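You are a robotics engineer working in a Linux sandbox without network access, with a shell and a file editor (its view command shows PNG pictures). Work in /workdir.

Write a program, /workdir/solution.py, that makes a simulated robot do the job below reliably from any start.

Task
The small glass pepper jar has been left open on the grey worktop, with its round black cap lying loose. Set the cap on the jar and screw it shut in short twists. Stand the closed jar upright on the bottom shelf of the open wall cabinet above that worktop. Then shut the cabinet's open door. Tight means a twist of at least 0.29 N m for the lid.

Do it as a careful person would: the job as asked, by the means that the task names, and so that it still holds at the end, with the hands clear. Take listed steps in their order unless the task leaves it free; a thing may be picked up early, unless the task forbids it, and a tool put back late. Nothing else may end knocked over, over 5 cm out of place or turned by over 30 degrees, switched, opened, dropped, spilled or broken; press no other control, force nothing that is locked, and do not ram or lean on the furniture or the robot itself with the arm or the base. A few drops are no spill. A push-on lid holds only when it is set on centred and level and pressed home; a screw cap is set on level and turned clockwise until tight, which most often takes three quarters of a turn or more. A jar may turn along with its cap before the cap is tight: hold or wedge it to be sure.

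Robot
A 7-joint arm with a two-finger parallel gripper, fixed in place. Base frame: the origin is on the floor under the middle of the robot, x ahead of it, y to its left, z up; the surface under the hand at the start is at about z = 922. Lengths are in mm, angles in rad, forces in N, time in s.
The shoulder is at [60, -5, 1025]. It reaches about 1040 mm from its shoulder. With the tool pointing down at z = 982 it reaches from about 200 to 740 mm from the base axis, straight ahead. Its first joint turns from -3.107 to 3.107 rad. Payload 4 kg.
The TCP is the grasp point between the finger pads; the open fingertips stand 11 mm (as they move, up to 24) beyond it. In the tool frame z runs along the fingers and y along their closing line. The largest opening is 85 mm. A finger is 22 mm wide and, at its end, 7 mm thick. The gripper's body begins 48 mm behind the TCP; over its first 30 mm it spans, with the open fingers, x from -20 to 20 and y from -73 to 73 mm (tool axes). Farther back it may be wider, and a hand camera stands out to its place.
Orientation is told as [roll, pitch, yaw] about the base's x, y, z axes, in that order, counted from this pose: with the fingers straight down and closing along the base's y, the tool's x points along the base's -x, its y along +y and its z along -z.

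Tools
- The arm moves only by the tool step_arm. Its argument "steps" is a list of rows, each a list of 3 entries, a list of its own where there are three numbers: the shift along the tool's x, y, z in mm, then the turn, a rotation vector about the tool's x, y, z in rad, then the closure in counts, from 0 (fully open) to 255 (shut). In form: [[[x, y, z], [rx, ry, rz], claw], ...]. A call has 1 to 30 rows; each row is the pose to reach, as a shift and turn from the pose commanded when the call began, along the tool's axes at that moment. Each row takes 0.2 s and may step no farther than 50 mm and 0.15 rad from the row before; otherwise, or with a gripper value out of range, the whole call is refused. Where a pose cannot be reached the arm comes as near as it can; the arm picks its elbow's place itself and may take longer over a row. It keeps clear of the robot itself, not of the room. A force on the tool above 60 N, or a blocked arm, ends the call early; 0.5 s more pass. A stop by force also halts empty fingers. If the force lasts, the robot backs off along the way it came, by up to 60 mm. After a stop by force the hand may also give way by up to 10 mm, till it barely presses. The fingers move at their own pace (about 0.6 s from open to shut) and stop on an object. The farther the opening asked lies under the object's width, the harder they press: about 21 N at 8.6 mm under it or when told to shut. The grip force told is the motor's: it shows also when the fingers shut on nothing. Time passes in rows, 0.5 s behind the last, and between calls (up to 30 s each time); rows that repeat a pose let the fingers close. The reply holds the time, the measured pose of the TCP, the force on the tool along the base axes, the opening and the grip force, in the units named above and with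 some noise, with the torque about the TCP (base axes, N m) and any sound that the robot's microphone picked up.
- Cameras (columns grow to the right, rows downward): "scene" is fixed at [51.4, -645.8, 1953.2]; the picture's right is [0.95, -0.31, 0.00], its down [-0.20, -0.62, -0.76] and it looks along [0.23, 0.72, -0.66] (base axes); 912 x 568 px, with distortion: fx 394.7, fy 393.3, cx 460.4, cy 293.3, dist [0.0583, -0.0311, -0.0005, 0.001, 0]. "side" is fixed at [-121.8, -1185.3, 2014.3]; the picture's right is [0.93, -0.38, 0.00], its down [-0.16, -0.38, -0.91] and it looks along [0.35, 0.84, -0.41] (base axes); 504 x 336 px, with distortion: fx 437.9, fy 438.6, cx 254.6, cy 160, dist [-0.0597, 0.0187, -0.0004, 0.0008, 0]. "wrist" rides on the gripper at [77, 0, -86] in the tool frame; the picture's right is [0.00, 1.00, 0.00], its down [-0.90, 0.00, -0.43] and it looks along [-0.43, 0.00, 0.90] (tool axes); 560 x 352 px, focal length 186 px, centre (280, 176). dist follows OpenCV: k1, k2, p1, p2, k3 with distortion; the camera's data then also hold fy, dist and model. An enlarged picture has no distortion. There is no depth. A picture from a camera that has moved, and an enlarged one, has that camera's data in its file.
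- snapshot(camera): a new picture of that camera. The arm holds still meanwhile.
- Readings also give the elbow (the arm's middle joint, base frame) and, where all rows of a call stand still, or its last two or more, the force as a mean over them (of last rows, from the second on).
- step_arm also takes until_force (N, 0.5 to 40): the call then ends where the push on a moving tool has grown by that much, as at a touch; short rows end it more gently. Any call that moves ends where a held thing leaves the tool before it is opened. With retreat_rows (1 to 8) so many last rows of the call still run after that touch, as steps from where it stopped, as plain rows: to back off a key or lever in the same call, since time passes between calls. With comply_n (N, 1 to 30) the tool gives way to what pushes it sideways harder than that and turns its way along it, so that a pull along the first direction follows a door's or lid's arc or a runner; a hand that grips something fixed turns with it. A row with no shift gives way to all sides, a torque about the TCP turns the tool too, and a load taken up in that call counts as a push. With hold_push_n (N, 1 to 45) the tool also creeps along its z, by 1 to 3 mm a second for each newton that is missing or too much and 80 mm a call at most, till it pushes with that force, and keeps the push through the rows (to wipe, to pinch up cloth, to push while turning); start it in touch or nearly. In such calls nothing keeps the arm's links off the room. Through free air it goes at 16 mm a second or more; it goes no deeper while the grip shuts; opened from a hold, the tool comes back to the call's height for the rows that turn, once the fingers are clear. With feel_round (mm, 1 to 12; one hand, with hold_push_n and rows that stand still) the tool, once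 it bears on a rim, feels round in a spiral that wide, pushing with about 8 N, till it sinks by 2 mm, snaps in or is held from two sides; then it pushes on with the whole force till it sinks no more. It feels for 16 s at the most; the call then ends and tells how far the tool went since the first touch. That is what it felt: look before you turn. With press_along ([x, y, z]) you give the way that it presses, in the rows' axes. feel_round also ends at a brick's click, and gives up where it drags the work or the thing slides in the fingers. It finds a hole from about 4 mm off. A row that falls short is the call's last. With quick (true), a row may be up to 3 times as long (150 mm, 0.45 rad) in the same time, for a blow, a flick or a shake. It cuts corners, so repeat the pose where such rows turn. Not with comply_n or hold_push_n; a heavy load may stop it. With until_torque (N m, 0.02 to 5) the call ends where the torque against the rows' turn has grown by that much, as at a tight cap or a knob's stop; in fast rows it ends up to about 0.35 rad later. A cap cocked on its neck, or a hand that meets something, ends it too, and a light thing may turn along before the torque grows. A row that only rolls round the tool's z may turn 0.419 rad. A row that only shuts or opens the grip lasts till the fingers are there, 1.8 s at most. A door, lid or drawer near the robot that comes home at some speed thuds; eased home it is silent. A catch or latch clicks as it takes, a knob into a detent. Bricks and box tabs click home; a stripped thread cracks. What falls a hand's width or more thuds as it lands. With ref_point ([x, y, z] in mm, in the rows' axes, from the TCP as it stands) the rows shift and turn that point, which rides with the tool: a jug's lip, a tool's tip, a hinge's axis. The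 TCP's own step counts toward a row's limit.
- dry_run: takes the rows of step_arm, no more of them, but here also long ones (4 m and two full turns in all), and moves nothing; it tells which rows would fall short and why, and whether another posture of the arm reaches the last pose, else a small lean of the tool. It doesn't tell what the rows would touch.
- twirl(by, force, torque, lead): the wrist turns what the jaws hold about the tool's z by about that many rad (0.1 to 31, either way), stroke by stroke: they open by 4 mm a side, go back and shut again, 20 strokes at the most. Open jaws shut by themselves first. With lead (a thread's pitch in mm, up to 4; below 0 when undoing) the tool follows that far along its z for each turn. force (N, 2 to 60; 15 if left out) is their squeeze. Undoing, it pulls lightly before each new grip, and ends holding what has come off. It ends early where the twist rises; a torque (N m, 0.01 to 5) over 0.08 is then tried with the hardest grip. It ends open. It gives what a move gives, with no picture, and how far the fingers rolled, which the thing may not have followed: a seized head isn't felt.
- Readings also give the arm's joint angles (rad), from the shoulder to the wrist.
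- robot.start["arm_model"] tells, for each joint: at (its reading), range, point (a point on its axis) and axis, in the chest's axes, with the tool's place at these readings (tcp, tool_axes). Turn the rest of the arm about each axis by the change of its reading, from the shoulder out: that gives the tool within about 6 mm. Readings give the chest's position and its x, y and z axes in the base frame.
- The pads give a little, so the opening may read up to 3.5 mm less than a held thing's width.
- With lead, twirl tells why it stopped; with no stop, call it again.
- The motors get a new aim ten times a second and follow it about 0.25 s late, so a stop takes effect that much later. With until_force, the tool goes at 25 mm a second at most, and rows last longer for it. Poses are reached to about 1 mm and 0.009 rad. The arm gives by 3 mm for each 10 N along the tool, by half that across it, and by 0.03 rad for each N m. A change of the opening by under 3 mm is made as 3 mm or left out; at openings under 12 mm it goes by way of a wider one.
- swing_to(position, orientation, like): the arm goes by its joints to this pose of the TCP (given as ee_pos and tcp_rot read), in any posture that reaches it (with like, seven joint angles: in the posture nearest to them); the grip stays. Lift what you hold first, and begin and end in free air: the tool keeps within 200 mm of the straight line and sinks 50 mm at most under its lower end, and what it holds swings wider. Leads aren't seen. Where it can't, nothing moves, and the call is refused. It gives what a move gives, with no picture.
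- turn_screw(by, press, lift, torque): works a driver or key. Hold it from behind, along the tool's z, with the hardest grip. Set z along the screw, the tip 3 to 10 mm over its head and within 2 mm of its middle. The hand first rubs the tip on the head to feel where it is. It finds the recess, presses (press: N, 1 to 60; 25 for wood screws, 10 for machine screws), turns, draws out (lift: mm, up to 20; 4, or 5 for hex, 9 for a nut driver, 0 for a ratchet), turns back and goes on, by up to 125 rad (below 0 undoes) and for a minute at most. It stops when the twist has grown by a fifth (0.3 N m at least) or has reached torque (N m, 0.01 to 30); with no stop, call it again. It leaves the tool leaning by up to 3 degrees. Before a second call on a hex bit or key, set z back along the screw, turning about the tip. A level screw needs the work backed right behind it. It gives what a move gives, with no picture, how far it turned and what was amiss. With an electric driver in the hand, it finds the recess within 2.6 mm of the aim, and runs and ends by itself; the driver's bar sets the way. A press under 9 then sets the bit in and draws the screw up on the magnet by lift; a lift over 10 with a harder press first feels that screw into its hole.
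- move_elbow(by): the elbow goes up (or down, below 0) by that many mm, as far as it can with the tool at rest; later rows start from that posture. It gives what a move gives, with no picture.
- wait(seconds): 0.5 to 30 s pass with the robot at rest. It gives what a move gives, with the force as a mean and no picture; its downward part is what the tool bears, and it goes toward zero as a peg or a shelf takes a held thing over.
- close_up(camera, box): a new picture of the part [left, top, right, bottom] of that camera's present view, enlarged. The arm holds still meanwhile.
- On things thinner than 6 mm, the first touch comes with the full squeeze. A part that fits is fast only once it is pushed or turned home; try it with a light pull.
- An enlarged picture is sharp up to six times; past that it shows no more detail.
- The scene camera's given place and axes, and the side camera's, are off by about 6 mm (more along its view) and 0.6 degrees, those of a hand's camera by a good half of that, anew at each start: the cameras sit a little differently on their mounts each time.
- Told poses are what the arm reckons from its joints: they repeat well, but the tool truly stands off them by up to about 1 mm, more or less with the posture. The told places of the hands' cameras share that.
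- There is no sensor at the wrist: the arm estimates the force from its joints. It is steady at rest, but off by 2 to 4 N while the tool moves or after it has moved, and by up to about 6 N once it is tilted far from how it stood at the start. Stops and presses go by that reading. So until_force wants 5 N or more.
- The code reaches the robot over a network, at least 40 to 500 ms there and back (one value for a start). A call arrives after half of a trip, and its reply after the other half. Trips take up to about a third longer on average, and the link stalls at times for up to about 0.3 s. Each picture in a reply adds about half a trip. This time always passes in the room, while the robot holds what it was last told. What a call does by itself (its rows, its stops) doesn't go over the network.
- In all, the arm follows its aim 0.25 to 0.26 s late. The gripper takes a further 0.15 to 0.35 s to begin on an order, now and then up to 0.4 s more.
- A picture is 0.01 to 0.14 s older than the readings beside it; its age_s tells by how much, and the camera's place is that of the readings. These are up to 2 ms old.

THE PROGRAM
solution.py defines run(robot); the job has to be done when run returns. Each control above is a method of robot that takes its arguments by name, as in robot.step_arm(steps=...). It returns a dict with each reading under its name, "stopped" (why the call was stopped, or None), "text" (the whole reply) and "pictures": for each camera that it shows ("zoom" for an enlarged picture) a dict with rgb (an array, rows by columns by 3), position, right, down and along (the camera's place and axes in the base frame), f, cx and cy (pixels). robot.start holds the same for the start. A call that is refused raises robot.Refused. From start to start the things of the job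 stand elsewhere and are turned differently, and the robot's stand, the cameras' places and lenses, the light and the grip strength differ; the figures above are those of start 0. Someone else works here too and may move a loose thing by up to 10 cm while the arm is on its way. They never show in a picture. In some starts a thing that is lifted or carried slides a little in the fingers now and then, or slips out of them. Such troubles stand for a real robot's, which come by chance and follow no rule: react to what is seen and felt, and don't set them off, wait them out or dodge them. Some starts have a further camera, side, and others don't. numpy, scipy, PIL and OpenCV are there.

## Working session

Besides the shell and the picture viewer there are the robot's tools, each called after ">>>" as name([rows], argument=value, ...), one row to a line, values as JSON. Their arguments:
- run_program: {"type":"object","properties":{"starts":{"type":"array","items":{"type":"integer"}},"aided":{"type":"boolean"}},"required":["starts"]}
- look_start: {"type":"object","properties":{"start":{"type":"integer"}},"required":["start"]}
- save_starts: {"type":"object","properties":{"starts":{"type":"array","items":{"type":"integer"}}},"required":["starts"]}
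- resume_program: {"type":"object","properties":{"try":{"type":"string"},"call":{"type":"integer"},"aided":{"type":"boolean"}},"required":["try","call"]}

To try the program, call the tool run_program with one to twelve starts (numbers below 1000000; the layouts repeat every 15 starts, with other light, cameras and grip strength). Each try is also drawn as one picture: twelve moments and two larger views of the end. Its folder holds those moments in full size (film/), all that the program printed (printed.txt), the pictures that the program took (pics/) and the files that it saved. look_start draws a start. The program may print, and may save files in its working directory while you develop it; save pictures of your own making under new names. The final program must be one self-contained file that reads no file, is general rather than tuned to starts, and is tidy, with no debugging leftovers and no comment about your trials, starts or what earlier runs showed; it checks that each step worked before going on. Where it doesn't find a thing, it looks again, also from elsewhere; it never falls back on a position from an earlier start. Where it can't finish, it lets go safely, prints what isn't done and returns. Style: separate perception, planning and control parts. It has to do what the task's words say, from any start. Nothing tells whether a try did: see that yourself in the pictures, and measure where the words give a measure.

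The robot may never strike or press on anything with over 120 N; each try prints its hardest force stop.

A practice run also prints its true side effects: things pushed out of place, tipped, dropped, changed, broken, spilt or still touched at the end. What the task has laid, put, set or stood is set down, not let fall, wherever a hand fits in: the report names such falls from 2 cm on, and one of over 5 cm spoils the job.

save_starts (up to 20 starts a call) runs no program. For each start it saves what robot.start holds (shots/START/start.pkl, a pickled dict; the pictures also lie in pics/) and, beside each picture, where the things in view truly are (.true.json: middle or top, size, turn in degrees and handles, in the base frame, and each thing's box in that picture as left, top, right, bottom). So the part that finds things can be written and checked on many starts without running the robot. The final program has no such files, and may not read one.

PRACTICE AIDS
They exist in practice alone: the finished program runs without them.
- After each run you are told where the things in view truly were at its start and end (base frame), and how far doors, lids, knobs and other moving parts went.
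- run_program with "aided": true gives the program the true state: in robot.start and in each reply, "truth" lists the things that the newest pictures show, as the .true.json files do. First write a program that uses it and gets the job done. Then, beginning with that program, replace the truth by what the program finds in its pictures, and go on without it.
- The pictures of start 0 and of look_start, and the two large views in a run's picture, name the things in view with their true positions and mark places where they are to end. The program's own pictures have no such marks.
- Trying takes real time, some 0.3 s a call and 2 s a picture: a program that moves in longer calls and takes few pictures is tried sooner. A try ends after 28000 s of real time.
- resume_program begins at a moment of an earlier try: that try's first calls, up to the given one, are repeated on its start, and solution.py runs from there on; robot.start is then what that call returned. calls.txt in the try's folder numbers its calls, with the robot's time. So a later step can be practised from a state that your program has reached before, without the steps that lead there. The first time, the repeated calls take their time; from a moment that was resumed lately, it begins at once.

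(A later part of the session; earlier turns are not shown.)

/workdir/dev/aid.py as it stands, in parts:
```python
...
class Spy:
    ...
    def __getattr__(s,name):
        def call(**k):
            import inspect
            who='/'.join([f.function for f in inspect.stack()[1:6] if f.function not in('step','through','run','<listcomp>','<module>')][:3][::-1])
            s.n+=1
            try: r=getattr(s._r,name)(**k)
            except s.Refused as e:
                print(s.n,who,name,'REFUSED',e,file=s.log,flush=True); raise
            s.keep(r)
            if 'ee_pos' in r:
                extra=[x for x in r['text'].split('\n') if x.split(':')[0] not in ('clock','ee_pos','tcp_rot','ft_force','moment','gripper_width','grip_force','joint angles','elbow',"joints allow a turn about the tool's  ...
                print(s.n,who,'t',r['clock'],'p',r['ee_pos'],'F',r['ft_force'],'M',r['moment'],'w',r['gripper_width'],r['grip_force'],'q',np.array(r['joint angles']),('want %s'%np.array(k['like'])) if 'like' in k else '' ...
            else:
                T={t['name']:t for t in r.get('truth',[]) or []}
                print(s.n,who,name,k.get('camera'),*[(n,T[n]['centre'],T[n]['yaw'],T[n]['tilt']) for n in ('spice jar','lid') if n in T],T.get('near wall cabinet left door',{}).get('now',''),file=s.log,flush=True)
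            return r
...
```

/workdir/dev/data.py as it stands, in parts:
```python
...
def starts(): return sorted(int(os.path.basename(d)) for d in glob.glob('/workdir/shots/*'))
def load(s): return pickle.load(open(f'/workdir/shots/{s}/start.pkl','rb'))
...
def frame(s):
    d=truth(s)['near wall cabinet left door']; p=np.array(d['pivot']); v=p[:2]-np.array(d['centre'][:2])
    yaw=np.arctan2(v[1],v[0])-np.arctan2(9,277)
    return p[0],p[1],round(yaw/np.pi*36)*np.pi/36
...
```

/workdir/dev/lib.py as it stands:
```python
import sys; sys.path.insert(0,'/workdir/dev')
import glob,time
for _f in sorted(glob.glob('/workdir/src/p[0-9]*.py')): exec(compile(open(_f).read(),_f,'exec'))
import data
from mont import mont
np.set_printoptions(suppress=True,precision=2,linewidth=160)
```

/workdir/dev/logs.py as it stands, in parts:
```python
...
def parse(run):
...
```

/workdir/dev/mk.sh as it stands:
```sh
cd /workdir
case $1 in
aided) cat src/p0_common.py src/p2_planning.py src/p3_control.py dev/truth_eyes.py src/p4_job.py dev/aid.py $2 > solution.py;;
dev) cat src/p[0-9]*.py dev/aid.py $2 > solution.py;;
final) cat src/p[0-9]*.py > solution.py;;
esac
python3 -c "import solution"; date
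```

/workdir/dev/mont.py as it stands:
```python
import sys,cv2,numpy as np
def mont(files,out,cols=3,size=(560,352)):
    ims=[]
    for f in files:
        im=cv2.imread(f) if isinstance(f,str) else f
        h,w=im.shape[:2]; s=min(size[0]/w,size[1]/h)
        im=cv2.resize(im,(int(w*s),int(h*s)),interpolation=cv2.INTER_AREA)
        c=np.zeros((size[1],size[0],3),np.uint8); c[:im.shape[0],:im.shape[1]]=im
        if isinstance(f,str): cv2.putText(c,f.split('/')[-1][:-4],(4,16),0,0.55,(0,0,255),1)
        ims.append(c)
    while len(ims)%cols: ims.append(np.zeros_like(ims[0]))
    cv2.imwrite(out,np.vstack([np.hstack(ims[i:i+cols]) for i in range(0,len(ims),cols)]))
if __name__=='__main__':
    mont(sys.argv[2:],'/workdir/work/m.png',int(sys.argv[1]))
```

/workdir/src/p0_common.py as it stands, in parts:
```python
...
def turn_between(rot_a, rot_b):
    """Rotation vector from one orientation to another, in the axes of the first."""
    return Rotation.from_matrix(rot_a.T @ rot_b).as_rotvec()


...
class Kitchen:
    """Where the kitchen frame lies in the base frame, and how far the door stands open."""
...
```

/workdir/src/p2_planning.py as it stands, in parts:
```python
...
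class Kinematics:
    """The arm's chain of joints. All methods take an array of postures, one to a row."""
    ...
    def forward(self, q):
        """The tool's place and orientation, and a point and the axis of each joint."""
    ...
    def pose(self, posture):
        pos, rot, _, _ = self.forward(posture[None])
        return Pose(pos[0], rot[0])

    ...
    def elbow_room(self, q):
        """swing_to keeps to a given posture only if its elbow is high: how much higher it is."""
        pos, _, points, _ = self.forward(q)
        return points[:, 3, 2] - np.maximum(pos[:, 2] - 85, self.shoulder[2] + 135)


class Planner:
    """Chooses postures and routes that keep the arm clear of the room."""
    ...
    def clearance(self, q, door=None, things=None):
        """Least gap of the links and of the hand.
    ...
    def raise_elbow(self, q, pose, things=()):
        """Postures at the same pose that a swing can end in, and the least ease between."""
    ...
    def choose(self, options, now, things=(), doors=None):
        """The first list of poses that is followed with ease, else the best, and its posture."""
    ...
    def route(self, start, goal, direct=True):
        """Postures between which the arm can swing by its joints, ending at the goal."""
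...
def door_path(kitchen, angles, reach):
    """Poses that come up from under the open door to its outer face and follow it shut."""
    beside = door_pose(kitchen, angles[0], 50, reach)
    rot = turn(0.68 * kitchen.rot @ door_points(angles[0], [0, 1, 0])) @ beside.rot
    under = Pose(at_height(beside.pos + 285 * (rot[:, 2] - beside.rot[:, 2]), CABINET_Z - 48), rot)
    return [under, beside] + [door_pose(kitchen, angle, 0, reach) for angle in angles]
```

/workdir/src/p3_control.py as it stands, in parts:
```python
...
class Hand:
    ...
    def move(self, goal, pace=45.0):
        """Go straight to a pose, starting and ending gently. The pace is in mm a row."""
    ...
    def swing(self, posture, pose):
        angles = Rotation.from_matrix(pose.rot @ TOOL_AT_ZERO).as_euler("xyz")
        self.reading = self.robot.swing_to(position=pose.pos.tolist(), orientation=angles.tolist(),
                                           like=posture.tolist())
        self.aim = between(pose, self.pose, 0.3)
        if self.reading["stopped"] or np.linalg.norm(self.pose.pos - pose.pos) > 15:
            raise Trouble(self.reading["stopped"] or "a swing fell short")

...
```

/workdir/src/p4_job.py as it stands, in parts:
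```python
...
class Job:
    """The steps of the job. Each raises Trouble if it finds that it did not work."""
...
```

```bash
cd /workdir; cut -c1-260 runs/026_start2/log.txt; for s in 7 4; do echo; tail -30 runs/026_start$s/log.txt | sed -e 's/ M \[.*q \[[^]]*\]//' -e "s/('spice jar.*0) //" | cut -c1-170; done; grep -il "click\|thud\|sound" runs/026*/log.txt runs/026*/calls.txt
```

```text
1 _run/shut_door/grip t 2.1 p [370.7, -49.7, 1129.1] F [0.0, 0.2, -0.1] M [-0.04, -0.01, 0.0] w 0.0 27.0 q [ 1.7  -0.5   1.22  1.62  0.47  1.69  2.68]  mean force: [-0.06, 0.0, -0.16]
2 begin/swing/swing t 10.6 p [497.4, 17.8, 1162.0] F [-2.9, 1.9, -1.5] M [-0.29, -0.32, -0.35] w 0.0 27.1 q [ 1.27 -0.27  1.28  1.72 -0.16  1.01  2.4 ] want [ 1.25 -0.25  1.28  1.72 -0.18  1.02  2.42] 
3 begin/swing/swing t 13.7 p [605.9, -218.4, 1231.5] F [-2.2, 2.2, 0.4] M [0.12, 0.19, -0.11] w 0.0 26.9 q [ 0.78 -0.01  1.31  1.82 -0.83  0.34  2.16] want [ 0.81 -0.01  1.33  1.82 -0.83  0.34  2.17] 
4 begin/swing/swing t 16.9 p [333.6, -528.8, 1238.9] F [1.2, 0.8, 0.5] M [0.36, 0.26, -0.26] w 0.0 26.7 q [ 0.36  0.24  1.39  1.92 -1.47 -0.34  1.9 ] want [ 0.37  0.24  1.39  1.92 -1.48 -0.34  1.91] 
5 begin/swing/swing t 19.9 p [249.3, -407.6, 1228.5] F [1.5, 2.2, 0.0] M [0.07, 0.19, -0.3] w 0.0 27.5 q [ 0.54  0.64  1.41  2.01 -1.91 -0.98  1.76] want [ 0.55  0.66  1.44  2.01 -1.94 -0.95  1.78] 
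6 begin/swing/swing swing_to REFUSED it found no way there; nothing moved
7 begin/swing/swing swing_to REFUSED it found no way there; nothing moved
8 begin/swing/swing swing_to REFUSED it found no way there; nothing moved
9 begin/swing/swing swing_to REFUSED it found no way there; nothing moved

7 begin/swing/swing t 25.0 p [567.5, 308.7, 1320.1] F [4.7, 2.1, 0.2] want [ 1.44  1.04  1.09  1.8  -1.13 -1.46  1.5 ] 
8 shut_door/begin/move_elbow t 26.5 p [567.1, 309.9, 1319.8] F [4.5, 2.5, 0.0]  
9 _run/shut_door/move t 29.2 p [385.3, 309.5, 1376.8] F [2.9, 2.1, 0.5]  
10 _run/shut_door/move t 30.8 p [386.2, 273.5, 1376.9] F [3.9, 1.5, -0.9]  
11 _run/shut_door t 34.4 p [388.6, 200.5, 1377.7] F [4.2, 3.2, -2.0]  
12 _run/shut_door/<lambda> snapshot scene 79.2
13 _run/shut_door t 37.8 p [400.4, 143.9, 1379.1] F [3.3, 3.6, -1.0]  
14 _run/shut_door/<lambda> snapshot scene 69.4
15 _run/shut_door t 41.3 p [420.0, 88.7, 1379.5] F [4.4, 3.0, -0.1]  
16 _run/shut_door/<lambda> snapshot scene 59.8
17 _run/shut_door t 44.8 p [446.8, 35.6, 1381.3] F [4.1, 4.0, -0.3]  
18 _run/shut_door/<lambda> snapshot scene 49.7
19 _run/shut_door t 48.3 p [480.6, -17.3, 1382.0] F [4.2, 3.9, -1.0]  
20 _run/shut_door/<lambda> snapshot scene 39.8
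21 _run/shut_door t 52.0 p [521.1, -68.2, 1383.0] F [2.8, 3.0, 0.0]  
22 _run/shut_door/<lambda> snapshot scene 29.6
23 _run/shut_door t 56.0 p [571.7, -117.5, 1383.2] F [4.3, 2.8, 0.0]  
24 _run/shut_door/<lambda> snapshot scene 19.7
25 _run/shut_door t 60.1 p [631.9, -166.2, 1384.8] F [2.9, 2.4, 0.6]  
26 _run/shut_door/<lambda> snapshot scene 9.6
27 _run/shut_door t 63.5 p [677.7, -196.8, 1385.3] F [3.2, 1.8, -0.3]  
28 _run/shut_door/<lambda> snapshot scene -0.0
29 _run/shut_door/feel t 67.9 p [703.7, -196.3, 1385.3] F [3.3, 2.8, -0.5]  stopped in row 17: the force on the tool changed by as much as was asked; the commanded pose n
30 _run/shut_door/<lambda> snapshot scene -0.0
31 _run/shut_door/feel t 69.9 p [703.7, -196.7, 1385.4] F [1.7, 1.1, 0.9]  stopped in row 5: the force on the tool changed by as much as was asked; the commanded pose now
32 _run/shut_door/<lambda> snapshot scene -0.0
33 _run/shut_door/feel t 72.0 p [703.8, -196.2, 1384.9] F [1.1, 2.1, 0.0]  stopped in row 5: the force on the tool changed by as much as was asked; the commanded pose now
34 _run/shut_door/<lambda> snapshot scene -0.0
35 _run/shut_door/move t 73.9 p [615.0, -212.1, 1386.5] F [3.7, 2.0, -0.8]  
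36 _run/shut_door/<lambda> snapshot scene -0.0

11 begin/swing/swing t 30.9 p [690.1, -40.9, 1320.2] F [-6.3, 2.7, 0.2] want [ 0.7   1.04  0.93  1.55 -1.2  -1.51  1.84] 
12 shut_door/begin/move_elbow t 32.5 p [691.0, -41.8, 1320.1] F [-6.5, 4.3, 0.4]  
13 _run/shut_door/move t 35.1 p [562.6, 86.1, 1377.8] F [-4.7, 2.0, 0.7]  
14 _run/shut_door/move t 36.5 p [537.5, 61.8, 1376.9] F [-2.6, 4.2, 1.4]  
15 _run/shut_door t 40.4 p [482.1, 0.7, 1377.8] F [-4.8, 5.2, -1.0]  
16 _run/shut_door/<lambda> snapshot scene 79.7
17 _run/shut_door t 43.7 p [446.5, -55.2, 1378.5] F [-4.5, 2.8, 0.8]  
18 _run/shut_door/<lambda> snapshot scene 69.3
19 _run/shut_door t 47.1 p [419.8, -116.0, 1379.6] F [-4.4, 4.0, 1.2]  
20 _run/shut_door/<lambda> snapshot scene 59.5
21 _run/shut_door t 50.5 p [401.3, -181.4, 1380.9] F [-4.7, 3.1, 1.9]  
22 _run/shut_door/<lambda> snapshot scene 49.6
23 _run/shut_door t 54.0 p [392.9, -249.1, 1381.6] F [-5.5, 3.9, -0.1]  
24 _run/shut_door/<lambda> snapshot scene 39.7
25 _run/shut_door t 57.5 p [392.9, -320.0, 1382.7] F [-4.9, 1.2, 1.0]  
26 _run/shut_door/<lambda> snapshot scene 29.5
27 _run/shut_door t 61.1 p [402.7, -393.2, 1384.5] F [-5.3, 3.5, -0.2]  
28 _run/shut_door/<lambda> snapshot scene 19.5
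29 _run/shut_door t 64.8 p [423.3, -467.1, 1384.9] F [-6.5, 4.9, 0.5]  
30 _run/shut_door/<lambda> snapshot scene 9.7
31 _run/shut_door t 67.7 p [442.3, -516.1, 1385.6] F [-5.3, 4.2, 1.2]  
32 _run/shut_door/<lambda> snapshot scene 0.0
33 _run/shut_door/feel t 71.7 p [460.1, -534.1, 1385.3] F [-6.4, 4.6, 1.2]  stopped in row 17: the force on the tool changed by as much as was asked; the commanded pose n
34 _run/shut_door/<lambda> snapshot scene -0.0
35 _run/shut_door/feel t 73.3 p [460.1, -534.1, 1385.3] F [-7.9, 6.6, 0.3]  stopped in row 5: the force on the tool changed by as much as was asked; the commanded pose no
36 _run/shut_door/<lambda> snapshot scene -0.0
37 _run/shut_door/feel t 75.0 p [460.0, -534.1, 1385.0] F [-7.8, 7.8, -0.4]  stopped in row 5: the force on the tool changed by as much as was asked; the commanded pose n
38 _run/shut_door/<lambda> snapshot scene -0.0
39 _run/shut_door/move t 76.2 p [392.1, -478.4, 1387.0] F [-6.2, 2.6, 0.3]  
40 _run/shut_door/<lambda> snapshot scene -0.0
runs/026_start1/log.txt
```

View /workdir/runs/026_start4/film.png

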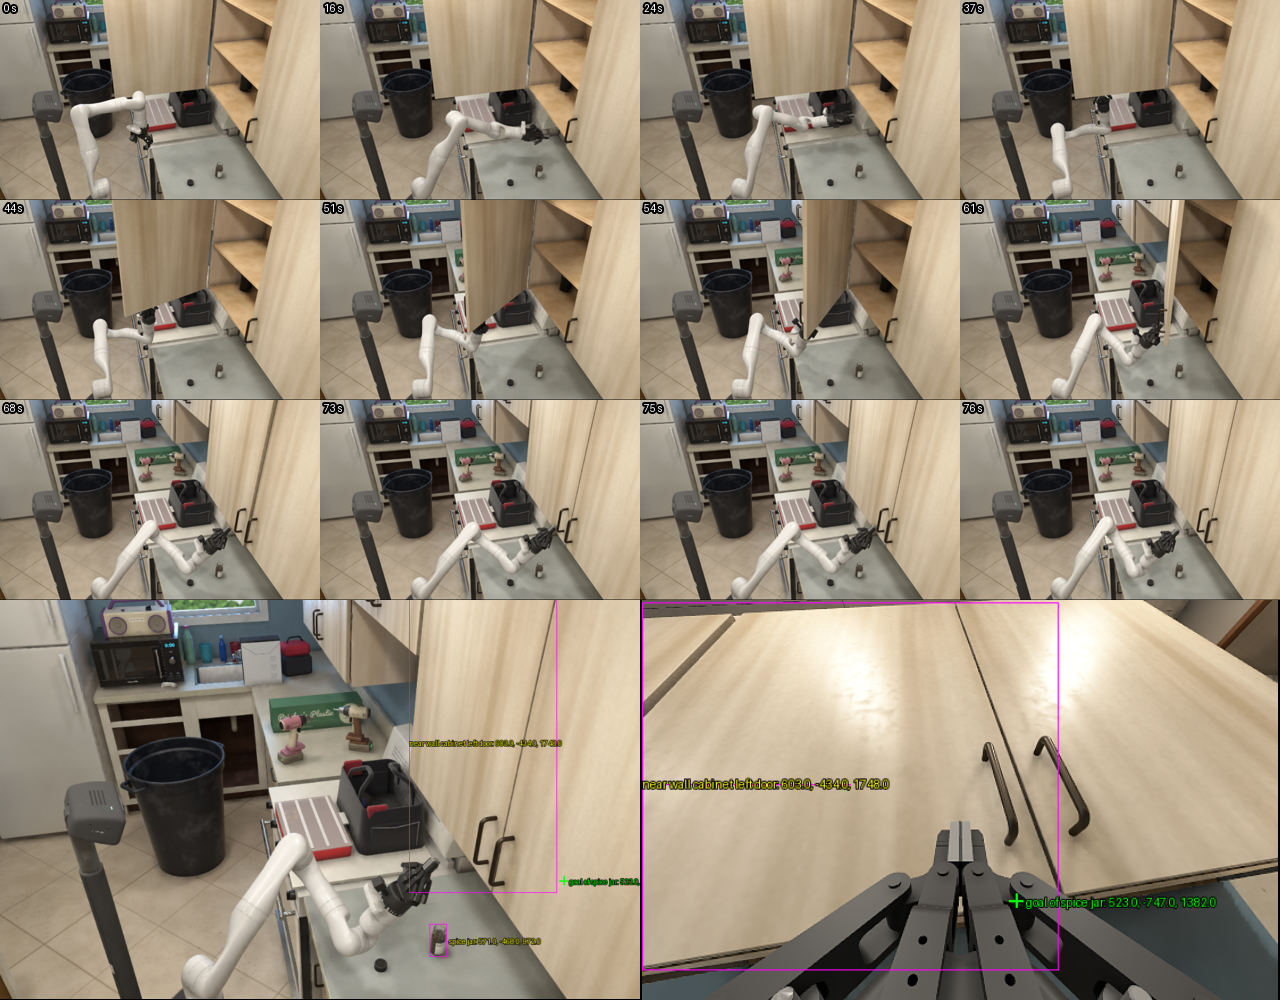

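```bash
cd /workdir && grep -i "click\|thud\|sound" runs/026_start1/log.txt | sed -e 's/ M \[.*q \[[^]]*\]//' | cut -c1-200; sed -i "s/print(s.n,who,name,'REFUSED',e,file/print(s.n,who,name,'REFUSED',e,'want',np.array(k.get('like',[])),file/" dev/aid.py; cat runs/026_start2/calls.txt | cut -c1-300 | tail -7; cat > dev/t10.py <<'E'
from lib import *
d=data.load(2); K=Kitchen(*data.frame(2)); kin=Kinematics(d); P=Planner(kin,K)
angles=list(np.linspace(K.door,0,10)); q0=np.array([0.54,0.64,1.41,2.01,-1.91,-0.98,1.76])
poses,q=P.choose([door_path(K,angles,r) for r in (390,340,290)],np.array(d['joint angles']),(),angles[:1]*2+angles)
g=P.raise_elbow(q[None],poses[0])[0][0]; print(q,g)
for direct in (True,False,False):
    r=P.route(q0,g,direct); print('route')
    for w in [q0]+r:
        f=kin.forward(w[None]); print(w,'T',f[0][0].round(),'W',f[2][0,5].round(),'E',f[2][0,3].round(),np.round(P.clearance(w[None])).ravel(),kin.elbow_room(w[None]).round())
E
python3 dev/t10.py
```

```text
32 _run/shut_door t 66.9 p [727.4, -251.9, 1385.7] F [-1.3, 1.3, -0.7]  heard: click
1 2.1 s step_arm
2 10.6 s swing_to
3 13.7 s swing_to
4 16.9 s swing_to
5 19.9 s swing_to
[ 1.52  1.19  1.27  1.66 -1.3  -1.26  1.59] [ 1.43  1.04  1.    1.65 -1.16 -1.48  1.66]
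route
[ 0.54  0.64  1.41  2.01 -1.91 -0.98  1.76] T [ 249. -409. 1231.] W [ 396. -137. 1220.] E [ 285.  123. 1359.] [ 91. 155.] [199.]
[ 0.8   0.92  1.29  1.81 -1.58 -1.3   1.79] T [ 501. -207. 1355.] W [ 509.   31. 1158.] E [ 302.  237. 1274.] [ 37. 100.] [4.]
[ 1.39  0.99  0.98  1.75 -1.39 -1.48  1.65] T [ 570.  231. 1296.] W [ 391.  352. 1075.] E [ 131.  347. 1252.] [57. 46.] [41.]
[ 1.44  1.03  0.98  1.8  -1.26 -1.48  1.6 ] T [ 566.  291. 1278.] W [ 367.  355. 1049.] E [ 115.  359. 1238.] [50. 43.] [45.]
[ 1.43  1.04  1.    1.65 -1.16 -1.48  1.66] T [ 567.  359. 1320.] W [ 386.  390. 1071.] E [ 118.  361. 1234.] [51. 31.] [-1.]
route
[ 0.54  0.64  1.41  2.01 -1.91 -0.98  1.76] T [ 249. -409. 1231.] W [ 396. -137. 1220.] E [ 285.  123. 1359.] [ 91. 155.] [199.]
[ 0.85  0.94  1.45  1.91 -1.75 -1.08  1.82] T [ 443. -260. 1320.] W [ 477.   11. 1174.] E [ 295.  249. 1269.] [ 38. 133.] [34.]
[ 0.89  0.96  1.26  1.96 -1.55 -1.21  1.74] T [ 512. -192. 1296.] W [ 473.   58. 1117.] E [ 286.  264. 1262.] [42. 82.] [51.]
[ 1.05  1.    1.29  1.91 -1.67 -1.18  1.68] T [ 531. -124. 1287.] W [ 473.  129. 1117.] E [ 247.  303. 1249.] [45. 80.] [47.]
[ 1.14  0.97  1.23  1.86 -1.54 -1.13  1.65] T [ 598.  -44. 1284.] W [ 465.  182. 1119.] E [ 216.  314. 1258.] [47. 81.] [59.]
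[ 1.3   1.    1.25  1.87 -1.42 -1.22  1.68] T [ 592.   81. 1316.] W [ 431.  247. 1111.] E [ 164.  343. 1246.] [39. 80.] [15.]
[ 1.3   0.99  1.12  1.8  -1.35 -1.32  1.66] T [ 609.  148. 1310.] W [ 430.  284. 1097.] E [ 162.  339. 1252.] [35. 69.] [26.]
[ 1.37  1.02  1.09  1.75 -1.52 -1.19  1.57] T [ 621.  171. 1253.] W [ 412.  327. 1086.] E [ 140.  352. 1242.] [53. 63.] [74.]
[ 1.44  1.08  1.11  1.74 -1.39 -1.27  1.63] T [ 600.  255. 1279.] W [ 395.  353. 1069.] E [ 119.  368. 1220.] [52. 44.] [26.]
[ 1.44  1.07  1.01  1.75 -1.28 -1.49  1.72] T [ 564.  303. 1286.] W [ 379.  366. 1047.] E [ 118.  367. 1223.] [51. 38.] [21.]
[ 1.43  1.04  1.    1.65 -1.16 -1.48  1.66] T [ 567.  359. 1320.] W [ 386.  390. 1071.] E [ 118.  361. 1234.] [51. 31.] [-1.]
route
[ 0.54  0.64  1.41  2.01 -1.91 -0.98  1.76] T [ 249. -409. 1231.] W [ 396. -137. 1220.] E [ 285.  123. 1359.] [ 91. 155.] [199.]
[ 0.75  0.91  1.29  2.06 -2.03 -0.97  2.04] T [ 365. -313. 1162.] W [ 445.  -17. 1123.] E [ 312.  222. 1279.] [40. 62.] [119.]
[ 0.92  0.94  1.34  1.93 -1.86 -1.08  1.74] T [ 464. -230. 1257.] W [ 475.   58. 1144.] E [ 275.  267. 1269.] [35. 97.] [96.]
[ 0.99  0.96  1.37  1.89 -1.76 -1.01  1.69] T [ 519. -192. 1278.] W [ 479.   88. 1152.] E [ 259.  284. 1262.] [ 41. 107.] [69.]
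[ 1.11  0.95  1.27  1.88 -1.63 -1.06  1.71] T [ 580.  -93. 1272.] W [ 468.  159. 1131.] E [ 224.  305. 1264.] [39. 89.] [78.]
[ 1.2   0.93  1.15  1.72 -1.68 -1.24  1.55] T [ 598.   17. 1294.] W [ 471.  251. 1137.] E [ 193.  315. 1270.] [34. 95.] [61.]
[ 1.23  0.94  1.07  1.66 -1.31 -1.27  1.74] T [ 651.  162. 1330.] W [ 460.  296. 1127.] E [ 181.  320. 1270.] [36. 51.] [25.]
[ 1.3   1.03  1.01  1.68 -1.26 -1.27  1.67] T [ 653.  251. 1268.] W [ 431.  337. 1070.] E [ 164.  349. 1236.] [52. 52.] [52.]
[ 1.42  1.03  1.01  1.77 -1.21 -1.44  1.68] T [ 583.  297. 1288.] W [ 383.  352. 1059.] E [ 124.  358. 1237.] [54. 33.] [34.]
[ 1.43  1.04  1.    1.65 -1.16 -1.48  1.66] T [ 567.  359. 1320.] W [ 386.  390. 1071.] E [ 118.  361. 1234.] [51. 31.] [-1.]
```

```bash
cd /workdir && cat > dev/x8.py <<'E'
def _run(robot):
    job=Job(robot); h=job.hand; kin=job.arm; P=job.planner
    qA=np.array([0.54,0.64,1.41,2.01,-1.91,-0.98,1.76]); R=np.array([0.8,0.92,1.29,1.81,-1.58,-1.3,1.79]); e=np.eye(7)
    for q in ([1.25,-0.25,1.28,1.72,-0.18,1.02,2.42],[0.81,-0.01,1.33,1.82,-0.83,0.34,2.17],[0.37,0.24,1.39,1.92,-1.48,-0.34,1.91],qA): q=np.array(q); h.swing(q,kin.pose(q))
    def go(q,tag):
        f=kin.forward(q[None]); info=(tag,q,'T',f[0][0].round(),'E',f[2][0,3].round(),np.round(P.clearance(q[None])).ravel())
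        try: h.swing(q,kin.pose(q)); print(*info,'ok',np.abs(h.posture-q).max().round(2))
        except robot.Refused as x: print(*info,'REFUSED')
    go(R,'R'); go(qA+0.3*e[1],'q2+'); go(qA+0.4*e[1],'q2++'); go(R-0.26*e[0],'R at q1=.54'); go(R-0.8*e[0],'R at q1=0'); go(R-0.4*e[0],'R at q1=.4'); go(R-0.2*e[0],'R at .6'); go(R-0.1*e[0],'R at .7'); go(R,'R')
    go(R+0.12*e[1]-0.2*e[2]+0.1*e[3],'R lower'); go(R+0.12*e[1]-0.2*e[2]+0.1*e[3]+0.3*e[0],'R lower +.3')
E
bash dev/mk.sh aided dev/x8.py
```

```text
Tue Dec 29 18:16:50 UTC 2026
```

>>> run_program(starts=[2], aided=true)

```text
start 2: the program ran to its end; ended at 18 s after 15 calls; force stops 0; side effects: none; picture: runs/027_start2/film.png
truly, at the start (base frame, mm): spice jar middle [693.0, -249.0, 972.0], turned -29.0 degrees; near wall cabinet left door middle [398.0, 287.0, 1748.0], turned to 90.0 degrees (shut 0.0, open 100.0); lid middle [500.0, -50.0, 931.0], turned 0.0 degrees; near base cabinet drawer middle [562.0, 2.0, 772.0], slid to 0.0 (shut 0.0, open 360.0)
truly, at the end (base frame, mm): spice jar middle [693.0, -249.0, 972.0], turned -29.0 degrees; near wall cabinet left door middle [398.0, 287.0, 1748.0], turned to 90.0 degrees (shut 0.0, open 100.0)
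truly, parts that move: near wall cabinet left door turns from 0 (shut) to 100 (open) degrees: 90 at the start, 90 to 90 on the way, 90 at the end; near base cabinet drawer slides from 0 (shut) to 360 (open) mm: 0 at the start, 0 to 0 on the way, 0 at the end; impact driver chuck turns from 0 (shut) to 360 (open) degrees: 0 at the start, 0 to 0 on the way, 0 at the end
R [ 0.8   0.92  1.29  1.81 -1.58 -1.3   1.79] T [ 500. -209. 1355.] E [ 303.  236. 1275.] [ 37. 101.] REFUSED
q2+ [ 0.54  0.94  1.41  2.01 -1.91 -0.98  1.76] T [ 303. -376. 1236.] E [ 360.  167. 1268.] [75. 96.] REFUSED
q2++ [ 0.54  1.04  1.41  2.01 -1.91 -0.98  1.76] T [ 321. -366. 1234.] E [ 379.  179. 1232.] [48. 73.] REFUSED
R at q1=.54 [ 0.54  0.92  1.29  1.81 -1.58 -1.3   1.79] T [ 431. -315. 1355.] E [ 355.  165. 1275.] [ 81. 124.] REFUSED
R at q1=0 [ 0.    0.92  1.29  1.81 -1.58 -1.3   1.79] T [ 216. -461. 1355.] E [ 398.  -10. 1275.] [ 86. 125.] REFUSED
R at q1=.4 [ 0.4   0.92  1.29  1.81 -1.58 -1.3   1.79] T [ 384. -364. 1355.] E [ 376.  123. 1275.] [ 86. 125.] REFUSED
R at .6 [ 0.6   0.92  1.29  1.81 -1.58 -1.3   1.79] T [ 449. -292. 1355.] E [ 345.  183. 1275.] [ 68. 121.] REFUSED
R at .7 [ 0.7   0.92  1.29  1.81 -1.58 -1.3   1.79] T [ 477. -252. 1355.] E [ 325.  210. 1275.] [ 50. 114.] REFUSED
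R [ 0.8   0.92  1.29  1.81 -1.58 -1.3   1.79] T [ 500. -209. 1355.] E [ 303.  236. 1275.] [ 37. 101.] REFUSED
R lower [ 0.8   1.04  1.09  1.91 -1.58 -1.3   1.79] T [ 544. -183. 1239.] E [ 321.  256. 1233.] [-15.  22.] REFUSED
R lower +.3 [ 1.1   1.04  1.09  1.91 -1.58 -1.3   1.79] T [ 577.  -32. 1239.] E [ 234.  322. 1233.] [-15.  22.] REFUSED
```

View /workdir/runs/027_start2/film.png

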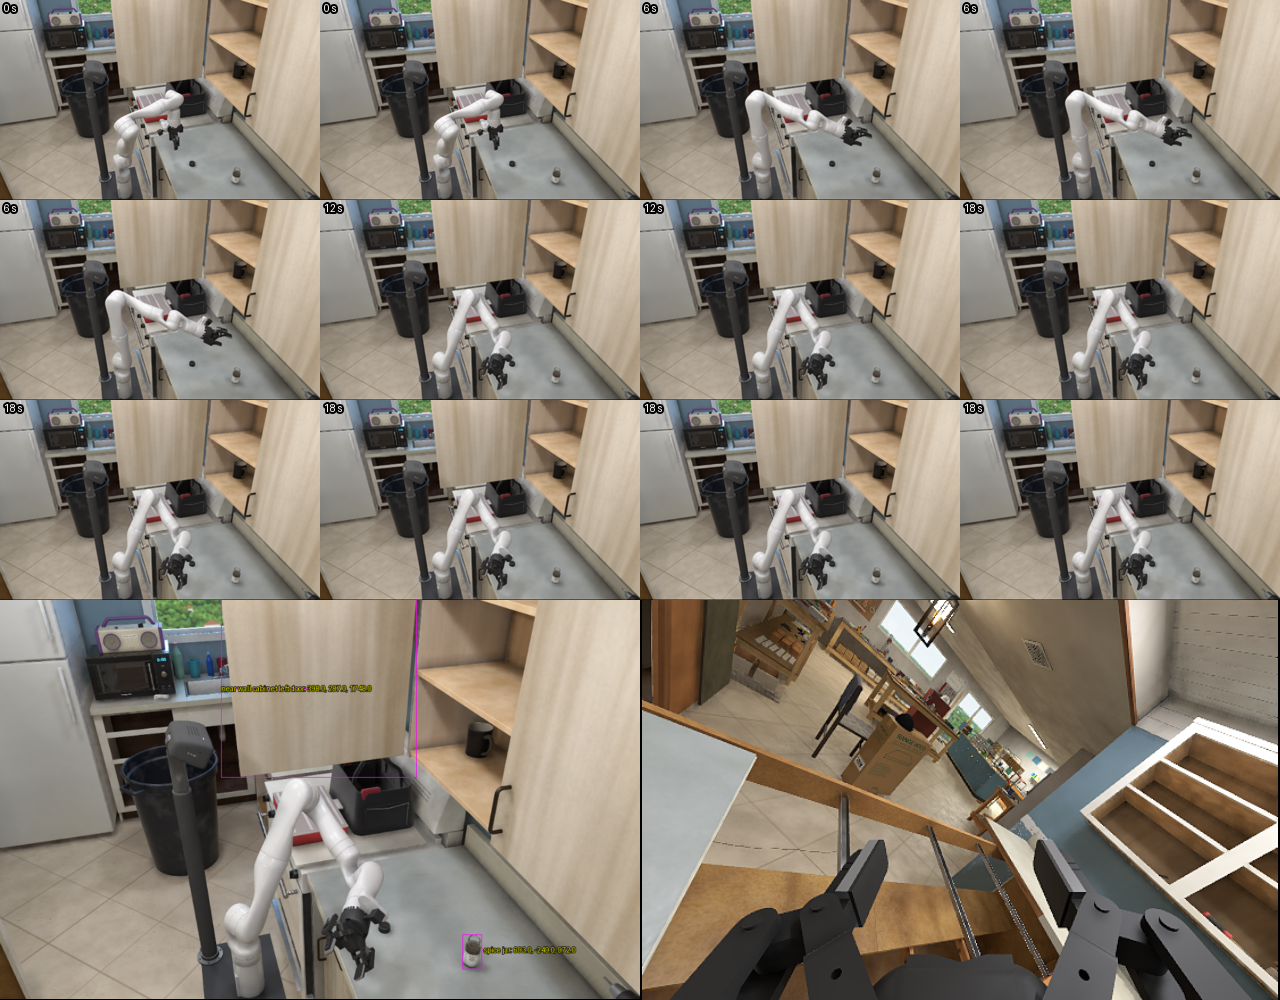

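```bash
cd /workdir && cut -c1-250 runs/027_start2/log.txt | head -7; python3 -c "
import sys; sys.path.insert(0,'dev'); import data
d=data.load(2); print(d['text'][:1500])"
```

```text
1 _run_code/_run/swing t 3.0 p [495.7, 16.3, 1159.8] F [-1.4, 0.1, -2.7] M [-0.04, -0.17, -0.21] w 85.3 0.1 q [ 1.26 -0.27  1.28  1.72 -0.16  1.01  2.4 ] want [ 1.25 -0.25  1.28  1.72 -0.18  1.02  2.42] 
2 _run_code/_run/swing t 6.2 p [605.7, -216.4, 1230.9] F [-1.0, 1.6, -0.4] M [0.14, 0.19, -0.13] w 85.3 0.1 q [ 0.81 -0.01  1.35  1.82 -0.85  0.35  2.19] want [ 0.81 -0.01  1.33  1.82 -0.83  0.34  2.17] 
3 _run_code/_run/swing t 9.3 p [336.1, -527.5, 1237.5] F [-1.6, 1.3, 0.2] M [0.17, 0.09, 0.28] w 85.3 0.1 q [ 0.36  0.24  1.38  1.92 -1.48 -0.35  1.9 ] want [ 0.37  0.24  1.39  1.92 -1.48 -0.34  1.91] 
4 _run_code/_run/swing t 12.4 p [249.0, -408.4, 1230.8] F [1.7, 0.5, 0.9] M [0.09, 0.03, -0.3] w 85.3 0.1 q [ 0.53  0.62  1.38  2.01 -1.9  -1.01  1.75] want [ 0.54  0.64  1.41  2.01 -1.91 -0.98  1.76] 
5 _run/go/swing swing_to REFUSED it found no way there; nothing moved want [ 0.8   0.92  1.29  1.81 -1.58 -1.3   1.79]
6 _run/go/swing swing_to REFUSED it found no way there; nothing moved want [ 0.54  0.94  1.41  2.01 -1.91 -0.98  1.76]
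7 _run/go/swing swing_to REFUSED it found no way there; nothing moved want [ 0.54  1.04  1.41  2.01 -1.91 -0.98  1.76]
clock: 0.0
ee_pos: [370.7, -49.8, 1129.2]
tcp_rot: [0.0, -0.001, 0.0]
ft_force: [0.0, 0.0, 0.0]
moment: [0.0, 0.0, 0.0]
gripper_width: 85.3
grip_force: 0.1
joint angles: [1.695, -0.499, 1.218, 1.618, 0.469, 1.693, 2.683]
elbow: [93.9, -193.1, 1396.9]
chest position: [-0.1, -0.1, 1024.8]
chest axes: [[1.0, 0.0, 0.0], [0.0, 1.0, 0.0], [0.0, 0.0, 1.0]]
```

```bash
cd /workdir && cat > dev/x8.py <<'E'
def _run(robot):
    job=Job(robot); h=job.hand; kin=job.arm; P=job.planner
    qA=np.array([0.54,0.64,1.41,2.01,-1.91,-0.98,1.76]); R=np.array([0.8,0.92,1.29,1.81,-1.58,-1.3,1.79]); e=np.eye(7); qB=np.array([0.37,0.24,1.39,1.92,-1.48,-0.34,1.91])
    for q in ([1.25,-0.25,1.28,1.72,-0.18,1.02,2.42],[0.81,-0.01,1.33,1.82,-0.83,0.34,2.17],qB,qA): q=np.array(q); h.swing(q,kin.pose(q))
    def go(q,tag):
        f=kin.forward(q[None]); info=(tag,q,'T',f[0][0].round(),'W',f[2][0,5].round(),'E',f[2][0,3].round(),np.round(P.clearance(q[None])).ravel())
        try: h.swing(q,kin.pose(q)); print(*info,'ok',np.abs(h.posture-q).max().round(2))
        except robot.Refused as x: print(*info,'REFUSED')
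    go(qA-0.1*e[0],'A q1-'); go(qB,'B'); go(R-0.4*e[0],'R at .4')
    h.move(kin.pose(R-0.4*e[0])); print(h.posture)
    go(R-0.4*e[0],'R at .4'); go(R-0.4*e[0]-0.2*e[1],'R at .4 q2-'); go(R,'R'); go(np.array([1.39,0.99,0.98,1.75,-1.39,-1.48,1.65]),'next')
E
bash dev/mk.sh aided dev/x8.py; for s in 7 4 1; do echo; grep swing runs/026_start$s/log.txt | sed -e 's/ F \[.* q / q /' -e 's/want.*//' | cut -c1-170; done
```

```text
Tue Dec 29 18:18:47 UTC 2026

2 begin/swing/swing t 7.2 p [652.6, -112.0, 1098.7] q [ 0.11  0.4   0.45  1.3  -0.23  1.04 -2.28] 
3 begin/swing/swing t 9.8 p [772.2, -164.2, 1130.1] q [ 0.21  0.5   0.61  1.37 -0.37  0.46 -1.69] 
4 begin/swing/swing t 13.8 p [915.6, -62.7, 1128.5] q [ 0.54  0.95  0.91  1.32 -0.76 -0.26 -0.66] 
5 begin/swing/swing t 17.8 p [840.2, 109.7, 1158.7] q [ 0.96  0.98  1.07  1.54 -0.94 -0.48  0.46] 
6 begin/swing/swing t 21.9 p [708.4, 224.8, 1213.8] q [ 1.38  1.    1.24  1.77 -1.12 -0.69  1.57] 
7 begin/swing/swing t 25.0 p [567.5, 308.7, 1320.1] q [ 1.44  1.04  1.09  1.79 -1.13 -1.46  1.51] 

2 begin/swing/swing t 8.1 p [473.2, -260.8, 1156.8] q [-2.12 -0.16 -1.24  1.79 -0.6   0.78 -1.72] 
3 begin/swing/swing t 12.0 p [581.9, -419.5, 1248.0] q [-1.25  0.24 -0.63  1.68 -0.67  0.01 -0.78] 
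4 begin/swing/swing t 16.4 p [688.7, -441.4, 1136.1] q [-0.35  0.63  0.02  1.57 -1.06 -0.76  0.48] 
5 begin/swing/swing swing_to REFUSED it found no way there; nothing moved
6 begin/swing/swing swing_to REFUSED it found no way there; nothing moved
7 begin/swing/swing swing_to REFUSED it found no way there; nothing moved
8 begin/swing/swing t 24.1 p [712.7, -329.6, 1229.7] q [ 0.2   0.75  0.55  1.55 -1.13 -1.04  0.92] 
9 begin/swing/swing t 25.8 p [755.4, -269.9, 1233.8] q [ 0.23  0.8   0.47  1.49 -1.08 -1.12  0.91] 
10 begin/swing/swing t 28.7 p [751.5, -272.0, 1216.6] q [ 0.22  0.89  0.47  1.44 -1.14 -1.23  1.36] 
11 begin/swing/swing t 30.9 p [690.1, -40.9, 1320.2] q [ 0.71  1.04  0.94  1.55 -1.21 -1.51  1.84] 

2 begin/swing/swing t 7.1 p [763.7, 49.9, 1159.1] q [-0.09  0.45 -0.31  1.24  0.34  0.7   2.56] 
3 begin/swing/swing t 10.6 p [903.6, -94.4, 1125.7] q [ 0.09  0.71  0.26  1.35 -0.38 -0.21  1.9 ] 
4 begin/swing/swing swing_to REFUSED it found no way there; nothing moved
5 begin/swing/swing swing_to REFUSED it found no way there; nothing moved
6 begin/swing/swing t 15.5 p [888.5, -212.7, 1212.6] q [ 0.14  0.79  0.47  1.34 -0.6  -0.61  1.68] 
7 begin/swing/swing t 17.4 p [844.0, -269.6, 1140.3] q [ 0.28  0.89  0.8   1.46 -0.68 -0.51  1.45] 
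8 begin/swing/swing t 19.3 p [695.5, -246.6, 1198.6] q [ 0.62  0.93  1.08  1.83 -1.03 -0.85  1.6 ] 
9 begin/swing/swing t 21.2 p [671.8, -37.4, 1323.4] q [ 0.96  1.    1.25  1.84 -1.08 -1.15  1.44] 
10 begin/swing/swing t 23.4 p [700.7, 128.4, 1252.4] q [ 1.19  1.03  1.17  1.83 -1.07 -1.04  1.42] 
11 begin/swing/swing t 25.4 p [661.1, 198.2, 1256.5] q [ 1.3   1.04  1.16  1.92 -0.98 -1.17  1.35] 
12 begin/swing/swing t 27.1 p [567.9, 259.2, 1319.9] q [ 1.42  1.04  1.16  1.92 -1.08 -1.45  1.34] 
```

>>> run_program(starts=[2], aided=true)

```text
start 2: the program ran to its end; ended at 30 s after 12 calls; force stops 0; side effects: none; picture: runs/028_start2/film.png
truly, at the start (base frame, mm): spice jar middle [693.0, -249.0, 972.0], turned -29.0 degrees; near wall cabinet left door middle [398.0, 287.0, 1748.0], turned to 90.0 degrees (shut 0.0, open 100.0); lid middle [500.0, -50.0, 931.0], turned 0.0 degrees; near base cabinet drawer middle [562.0, 2.0, 772.0], slid to 0.0 (shut 0.0, open 360.0)
truly, at the end (base frame, mm): spice jar middle [693.0, -249.0, 972.0], turned -29.0 degrees; near wall cabinet left door middle [398.0, 287.0, 1748.0], turned to 90.0 degrees (shut 0.0, open 100.0); mug middle [897.0, 174.0, 1429.0], turned -88.0 degrees
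truly, parts that move: near wall cabinet left door turns from 0 (shut) to 100 (open) degrees: 90 at the start, 90 to 90 on the way, 90 at the end; near base cabinet drawer slides from 0 (shut) to 360 (open) mm: 0 at the start, 0 to 0 on the way, 0 at the end; impact driver chuck turns from 0 (shut) to 360 (open) degrees: 0 at the start, 0 to 0 on the way, 0 at the end
A q1- [ 0.44  0.64  1.41  2.01 -1.91 -0.98  1.76] T [ 207. -426. 1231.] W [ 381. -170. 1220.] E [ 296.   99. 1359.] [114. 156.] ok 0.02
B [ 0.37  0.24  1.39  1.92 -1.48 -0.34  1.91] T [ 336. -527. 1237.] W [ 297. -230. 1313.] E [ 163.   28. 1432.] [108. 171.] ok 0.02
R at .4 [ 0.4   0.92  1.29  1.81 -1.58 -1.3   1.79] T [ 384. -364. 1355.] W [ 485. -148. 1158.] E [ 376.  123. 1275.] [ 86. 125.] REFUSED
[ 0.43  1.01  1.41  1.81 -1.65 -1.18  1.8 ]
R at .4 [ 0.4   0.92  1.29  1.81 -1.58 -1.3   1.79] T [ 384. -364. 1355.] W [ 485. -148. 1158.] E [ 376.  123. 1275.] [ 86. 125.] ok 0.01
R at .4 q2- [ 0.4   0.72  1.29  1.81 -1.58 -1.3   1.79] T [ 320. -391. 1379.] W [ 455. -161. 1221.] E [ 324.  101. 1337.] [115. 182.] ok 0.01
R [ 0.8   0.92  1.29  1.81 -1.58 -1.3   1.79] T [ 500. -209. 1355.] W [ 509.   30. 1158.] E [ 303.  236. 1275.] [ 37. 101.] ok 0.01
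next [ 1.39  0.99  0.98  1.75 -1.39 -1.48  1.65] T [ 572.  232. 1292.] W [ 390.  352. 1072.] E [ 132.  347. 1251.] [57. 47.] ok 0.0
```

```bash
cd /workdir && cat > dev/t11.py <<'E'
from lib import *; from logs import parse
import os
rows=[]
for run in sorted(os.listdir('/workdir/runs')):
    if not os.path.exists(f'/workdir/runs/{run}/log.txt') or run<'013': continue
    s=int(run.split('start')[1]); d=data.load(s if s in data.starts() else s%15); kin=Kinematics(d); prev=None if run[:3] in('015','016','017','018','021','022','023','025') else np.array(d['joint angles'])
    try: L=parse(run)
    except Exception as e: continue
    for r in L:
        if 'want' in r and len(r['want']) and prev is not None:
            w=r['want']; res='REF' if 'q' not in r else ('WILD' if np.abs(w-r['q']).max()>0.15 else 'ok')
            pos,rot,pts,_=kin.forward(np.linspace(prev,w,21)); T=pos[:,2]; W=pts[:,5,2]; E=pts[:,3,2]
            ang=np.linalg.norm(turn_between(rot[0],rot[-1]))
            if res!='ok' or min(W.min(),E.min())<min(T[0],T[-1])+0 or W[-1]<T[-1]:
                rows.append((res,run,r['n'],'T',T[[0,-1]].round(),'sink',round(min(T[0],T[-1])-T.min()),'W',W[[0,-1]].round(),'E',E[[0,-1]].round(),'zz',rot[[0,-1],2,2],'xz',rot[[0,-1],2,0],round(ang,2)))
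        if 'q' in r: prev=r['q']
for r in sorted(rows,key=lambda r:r[0]): print(*r)
E
python3 dev/t11.py
```

```text
REF 027_start2 5 T [1230. 1355.] sink 0 W [1220. 1158.] E [1364. 1275.] zz [0.03 0.64] xz [0.73 0.41] 0.79
REF 027_start2 6 T [1230. 1236.] sink 0 W [1220. 1147.] E [1364. 1268.] zz [0.03 0.29] xz [0.73 0.58] 0.3
REF 027_start2 7 T [1230. 1234.] sink 0 W [1220. 1120.] E [1364. 1232.] zz [0.03 0.37] xz [0.73 0.52] 0.4
REF 027_start2 8 T [1230. 1355.] sink 0 W [1220. 1158.] E [1364. 1275.] zz [0.03 0.64] xz [0.73 0.41] 0.71
REF 027_start2 9 T [1230. 1355.] sink 0 W [1220. 1158.] E [1364. 1275.] zz [0.03 0.64] xz [0.73 0.41] 0.81
REF 027_start2 10 T [1230. 1355.] sink 0 W [1220. 1158.] E [1364. 1275.] zz [0.03 0.64] xz [0.73 0.41] 0.7
REF 027_start2 11 T [1230. 1355.] sink 0 W [1220. 1158.] E [1364. 1275.] zz [0.03 0.64] xz [0.73 0.41] 0.72
REF 027_start2 12 T [1230. 1355.] sink 0 W [1220. 1158.] E [1364. 1275.] zz [0.03 0.64] xz [0.73 0.41] 0.75
REF 027_start2 13 T [1230. 1355.] sink 0 W [1220. 1158.] E [1364. 1275.] zz [0.03 0.64] xz [0.73 0.41] 0.79
REF 027_start2 14 T [1230. 1239.] sink 0 W [1220. 1057.] E [1364. 1233.] zz [0.03 0.59] xz [0.73 0.18] 0.94
REF 027_start2 15 T [1230. 1239.] sink 0 W [1220. 1057.] E [1364. 1233.] zz [0.03 0.59] xz [0.73 0.18] 1.12
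REF 028_start2 7 T [1236. 1355.] sink 0 W [1314. 1158.] E [1433. 1275.] zz [-0.25  0.64] xz [0.68 0.41] 1.14
WILD 014_start3 4 T [1048. 1003.] sink 0 W [1206. 1283.] E [1387. 1443.] zz [-0.51 -0.9 ] xz [ 0.27 -0.26] 0.94
WILD 019_start1 2 T [1156. 1199.] sink 0 W [1452. 1452.] E [1437. 1445.] zz [-0.96 -0.82] xz [0.19 0.58] 1.6
WILD 019_start1 137 T [1234. 1279.] sink 0 W [1100. 1072.] E [1135. 1065.] zz [0.43 0.67] xz [-0.64 -0.6 ] 0.32
WILD 019_start1 138 T [1276. 1334.] sink 0 W [1070. 1059.] E [1305. 1175.] zz [0.67 0.89] xz [-0.61 -0.29] 0.41
WILD 019_start1 140 T [1335. 1348.] sink 3 W [1059. 1054.] E [1279. 1143.] zz [0.89 0.95] xz [-0.28 -0.3 ] 0.28
WILD 019_start7 135 T [1302. 1376.] sink 0 W [1107. 1067.] E [1191. 1119.] zz [0.63 1.  ] xz [-0.07  0.1 ] 1.02
WILD 024_start0 1 T [1129. 1100.] sink 0 W [1439. 1386.] E [1446. 1444.] zz [-1.   -0.92] xz [0.   0.16] 1.21
WILD 026_start4 3 T [1157. 1244.] sink 0 W [1387. 1341.] E [1439. 1434.] zz [-0.74 -0.31] xz [-0.5  -0.02] 0.9
ok 019_start1 130 T [1173. 1177.] sink 2 W [1286. 1172.] E [1395. 1350.] zz [-0.36  0.02] xz [0.83 0.93] 0.43
ok 019_start1 133 T [1029. 1131.] sink 0 W [1029. 1034.] E [1252. 1218.] zz [0.   0.31] xz [0.9  0.84] 0.39
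ok 019_start1 134 T [1134. 1170.] sink 0 W [1036. 1070.] E [1226. 1195.] zz [0.32 0.32] xz [0.84 0.41] 0.61
ok 019_start1 135 T [1169. 1235.] sink 0 W [1069. 1124.] E [1203. 1143.] zz [0.32 0.36] xz [ 0.41 -0.1 ] 0.53
ok 019_start1 136 T [1238. 1239.] sink 0 W [1127. 1103.] E [1155. 1135.] zz [0.36 0.44] xz [-0.1  -0.64] 0.7
ok 019_start7 132 T [1112. 1301.] sink 0 W [1147. 1103.] E [1247. 1183.] zz [-0.11  0.64] xz [ 0.18 -0.07] 1.1
ok 026_start1 6 T [1121. 1211.] sink 0 W [1201. 1171.] E [1343. 1316.] zz [-0.26  0.13] xz [-0.15  0.09] 0.55
ok 026_start1 7 T [1212. 1141.] sink 0 W [1173. 1135.] E [1319. 1289.] zz [0.12 0.02] xz [0.1  0.12] 0.18
ok 026_start1 8 T [1142. 1196.] sink 0 W [1135. 1102.] E [1286. 1258.] zz [0.02 0.3 ] xz [0.12 0.03] 0.41
ok 026_start1 9 T [1197. 1321.] sink 0 W [1104. 1116.] E [1272. 1250.] zz [0.3  0.66] xz [0.02 0.13] 0.52
ok 026_start1 10 T [1325. 1250.] sink 0 W [1116. 1086.] E [1247. 1236.] zz [0.67 0.53] xz [0.12 0.11] 0.34
ok 026_start1 11 T [1254. 1258.] sink 0 W [1088. 1071.] E [1236. 1233.] zz [0.54 0.6 ] xz [0.11 0.03] 0.18
ok 026_start1 12 T [1255. 1317.] sink 0 W [1071. 1069.] E [1233. 1233.] zz [0.59 0.8 ] xz [0.03 0.08] 0.32
ok 026_start2 5 T [1238. 1229.] sink 1 W [1313. 1221.] E [1432. 1353.] zz [-0.24  0.02] xz [0.68 0.73] 0.68
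ok 026_start4 8 T [1134. 1232.] sink 0 W [1180. 1150.] E [1365. 1330.] zz [-0.15  0.26] xz [0.94 0.91] 0.78
ok 026_start4 9 T [1232. 1234.] sink 0 W [1150. 1135.] E [1330. 1319.] zz [0.26 0.32] xz [0.91 0.89] 0.11
ok 026_start4 10 T [1230. 1216.] sink 0 W [1131. 1097.] E [1316. 1291.] zz [0.32 0.38] xz [0.89 0.66] 0.48
ok 026_start4 11 T [1213. 1318.] sink 0 W [1095. 1070.] E [1287. 1233.] zz [0.38 0.8 ] xz [0.65 0.08] 0.79
ok 026_start7 5 T [1128. 1163.] sink 0 W [1155. 1134.] E [1265. 1258.] zz [-0.09  0.09] xz [0.78 0.91] 1.11
ok 026_start7 6 T [1157. 1214.] sink 0 W [1130. 1122.] E [1254. 1247.] zz [0.09 0.3 ] xz [0.91 0.08] 1.07
ok 026_start7 7 T [1217. 1318.] sink 0 W [1124. 1070.] E [1247. 1233.] zz [0.3 0.8] xz [0.08 0.08] 0.64
ok 027_start2 4 T [1237. 1231.] sink 3 W [1313. 1220.] E [1432. 1359.] zz [-0.24  0.03] xz [0.69 0.73] 0.68
ok 028_start2 4 T [1239. 1231.] sink 2 W [1314. 1220.] E [1432. 1359.] zz [-0.24  0.03] xz [0.68 0.73] 0.69
ok 028_start2 5 T [1230. 1231.] sink 0 W [1219. 1220.] E [1364. 1359.] zz [0.03 0.03] xz [0.73 0.73] 0.1
ok 028_start2 6 T [1230. 1237.] sink 3 W [1219. 1313.] E [1364. 1432.] zz [ 0.03 -0.25] xz [0.73 0.68] 0.79
ok 028_start2 9 T [1354. 1355.] sink 0 W [1157. 1158.] E [1243. 1275.] zz [0.64 0.64] xz [0.41 0.41] 0.0
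ok 028_start2 10 T [1354. 1379.] sink 0 W [1159. 1221.] E [1278. 1337.] zz [0.63 0.51] xz [0.42 0.57] 0.19
ok 028_start2 11 T [1379. 1355.] sink 0 W [1222. 1158.] E [1340. 1275.] zz [0.5  0.64] xz [0.57 0.41] 0.45
ok 028_start2 12 T [1356. 1292.] sink 0 W [1159. 1072.] E [1278. 1251.] zz [0.64 0.71] xz [0.42 0.27] 0.92
```

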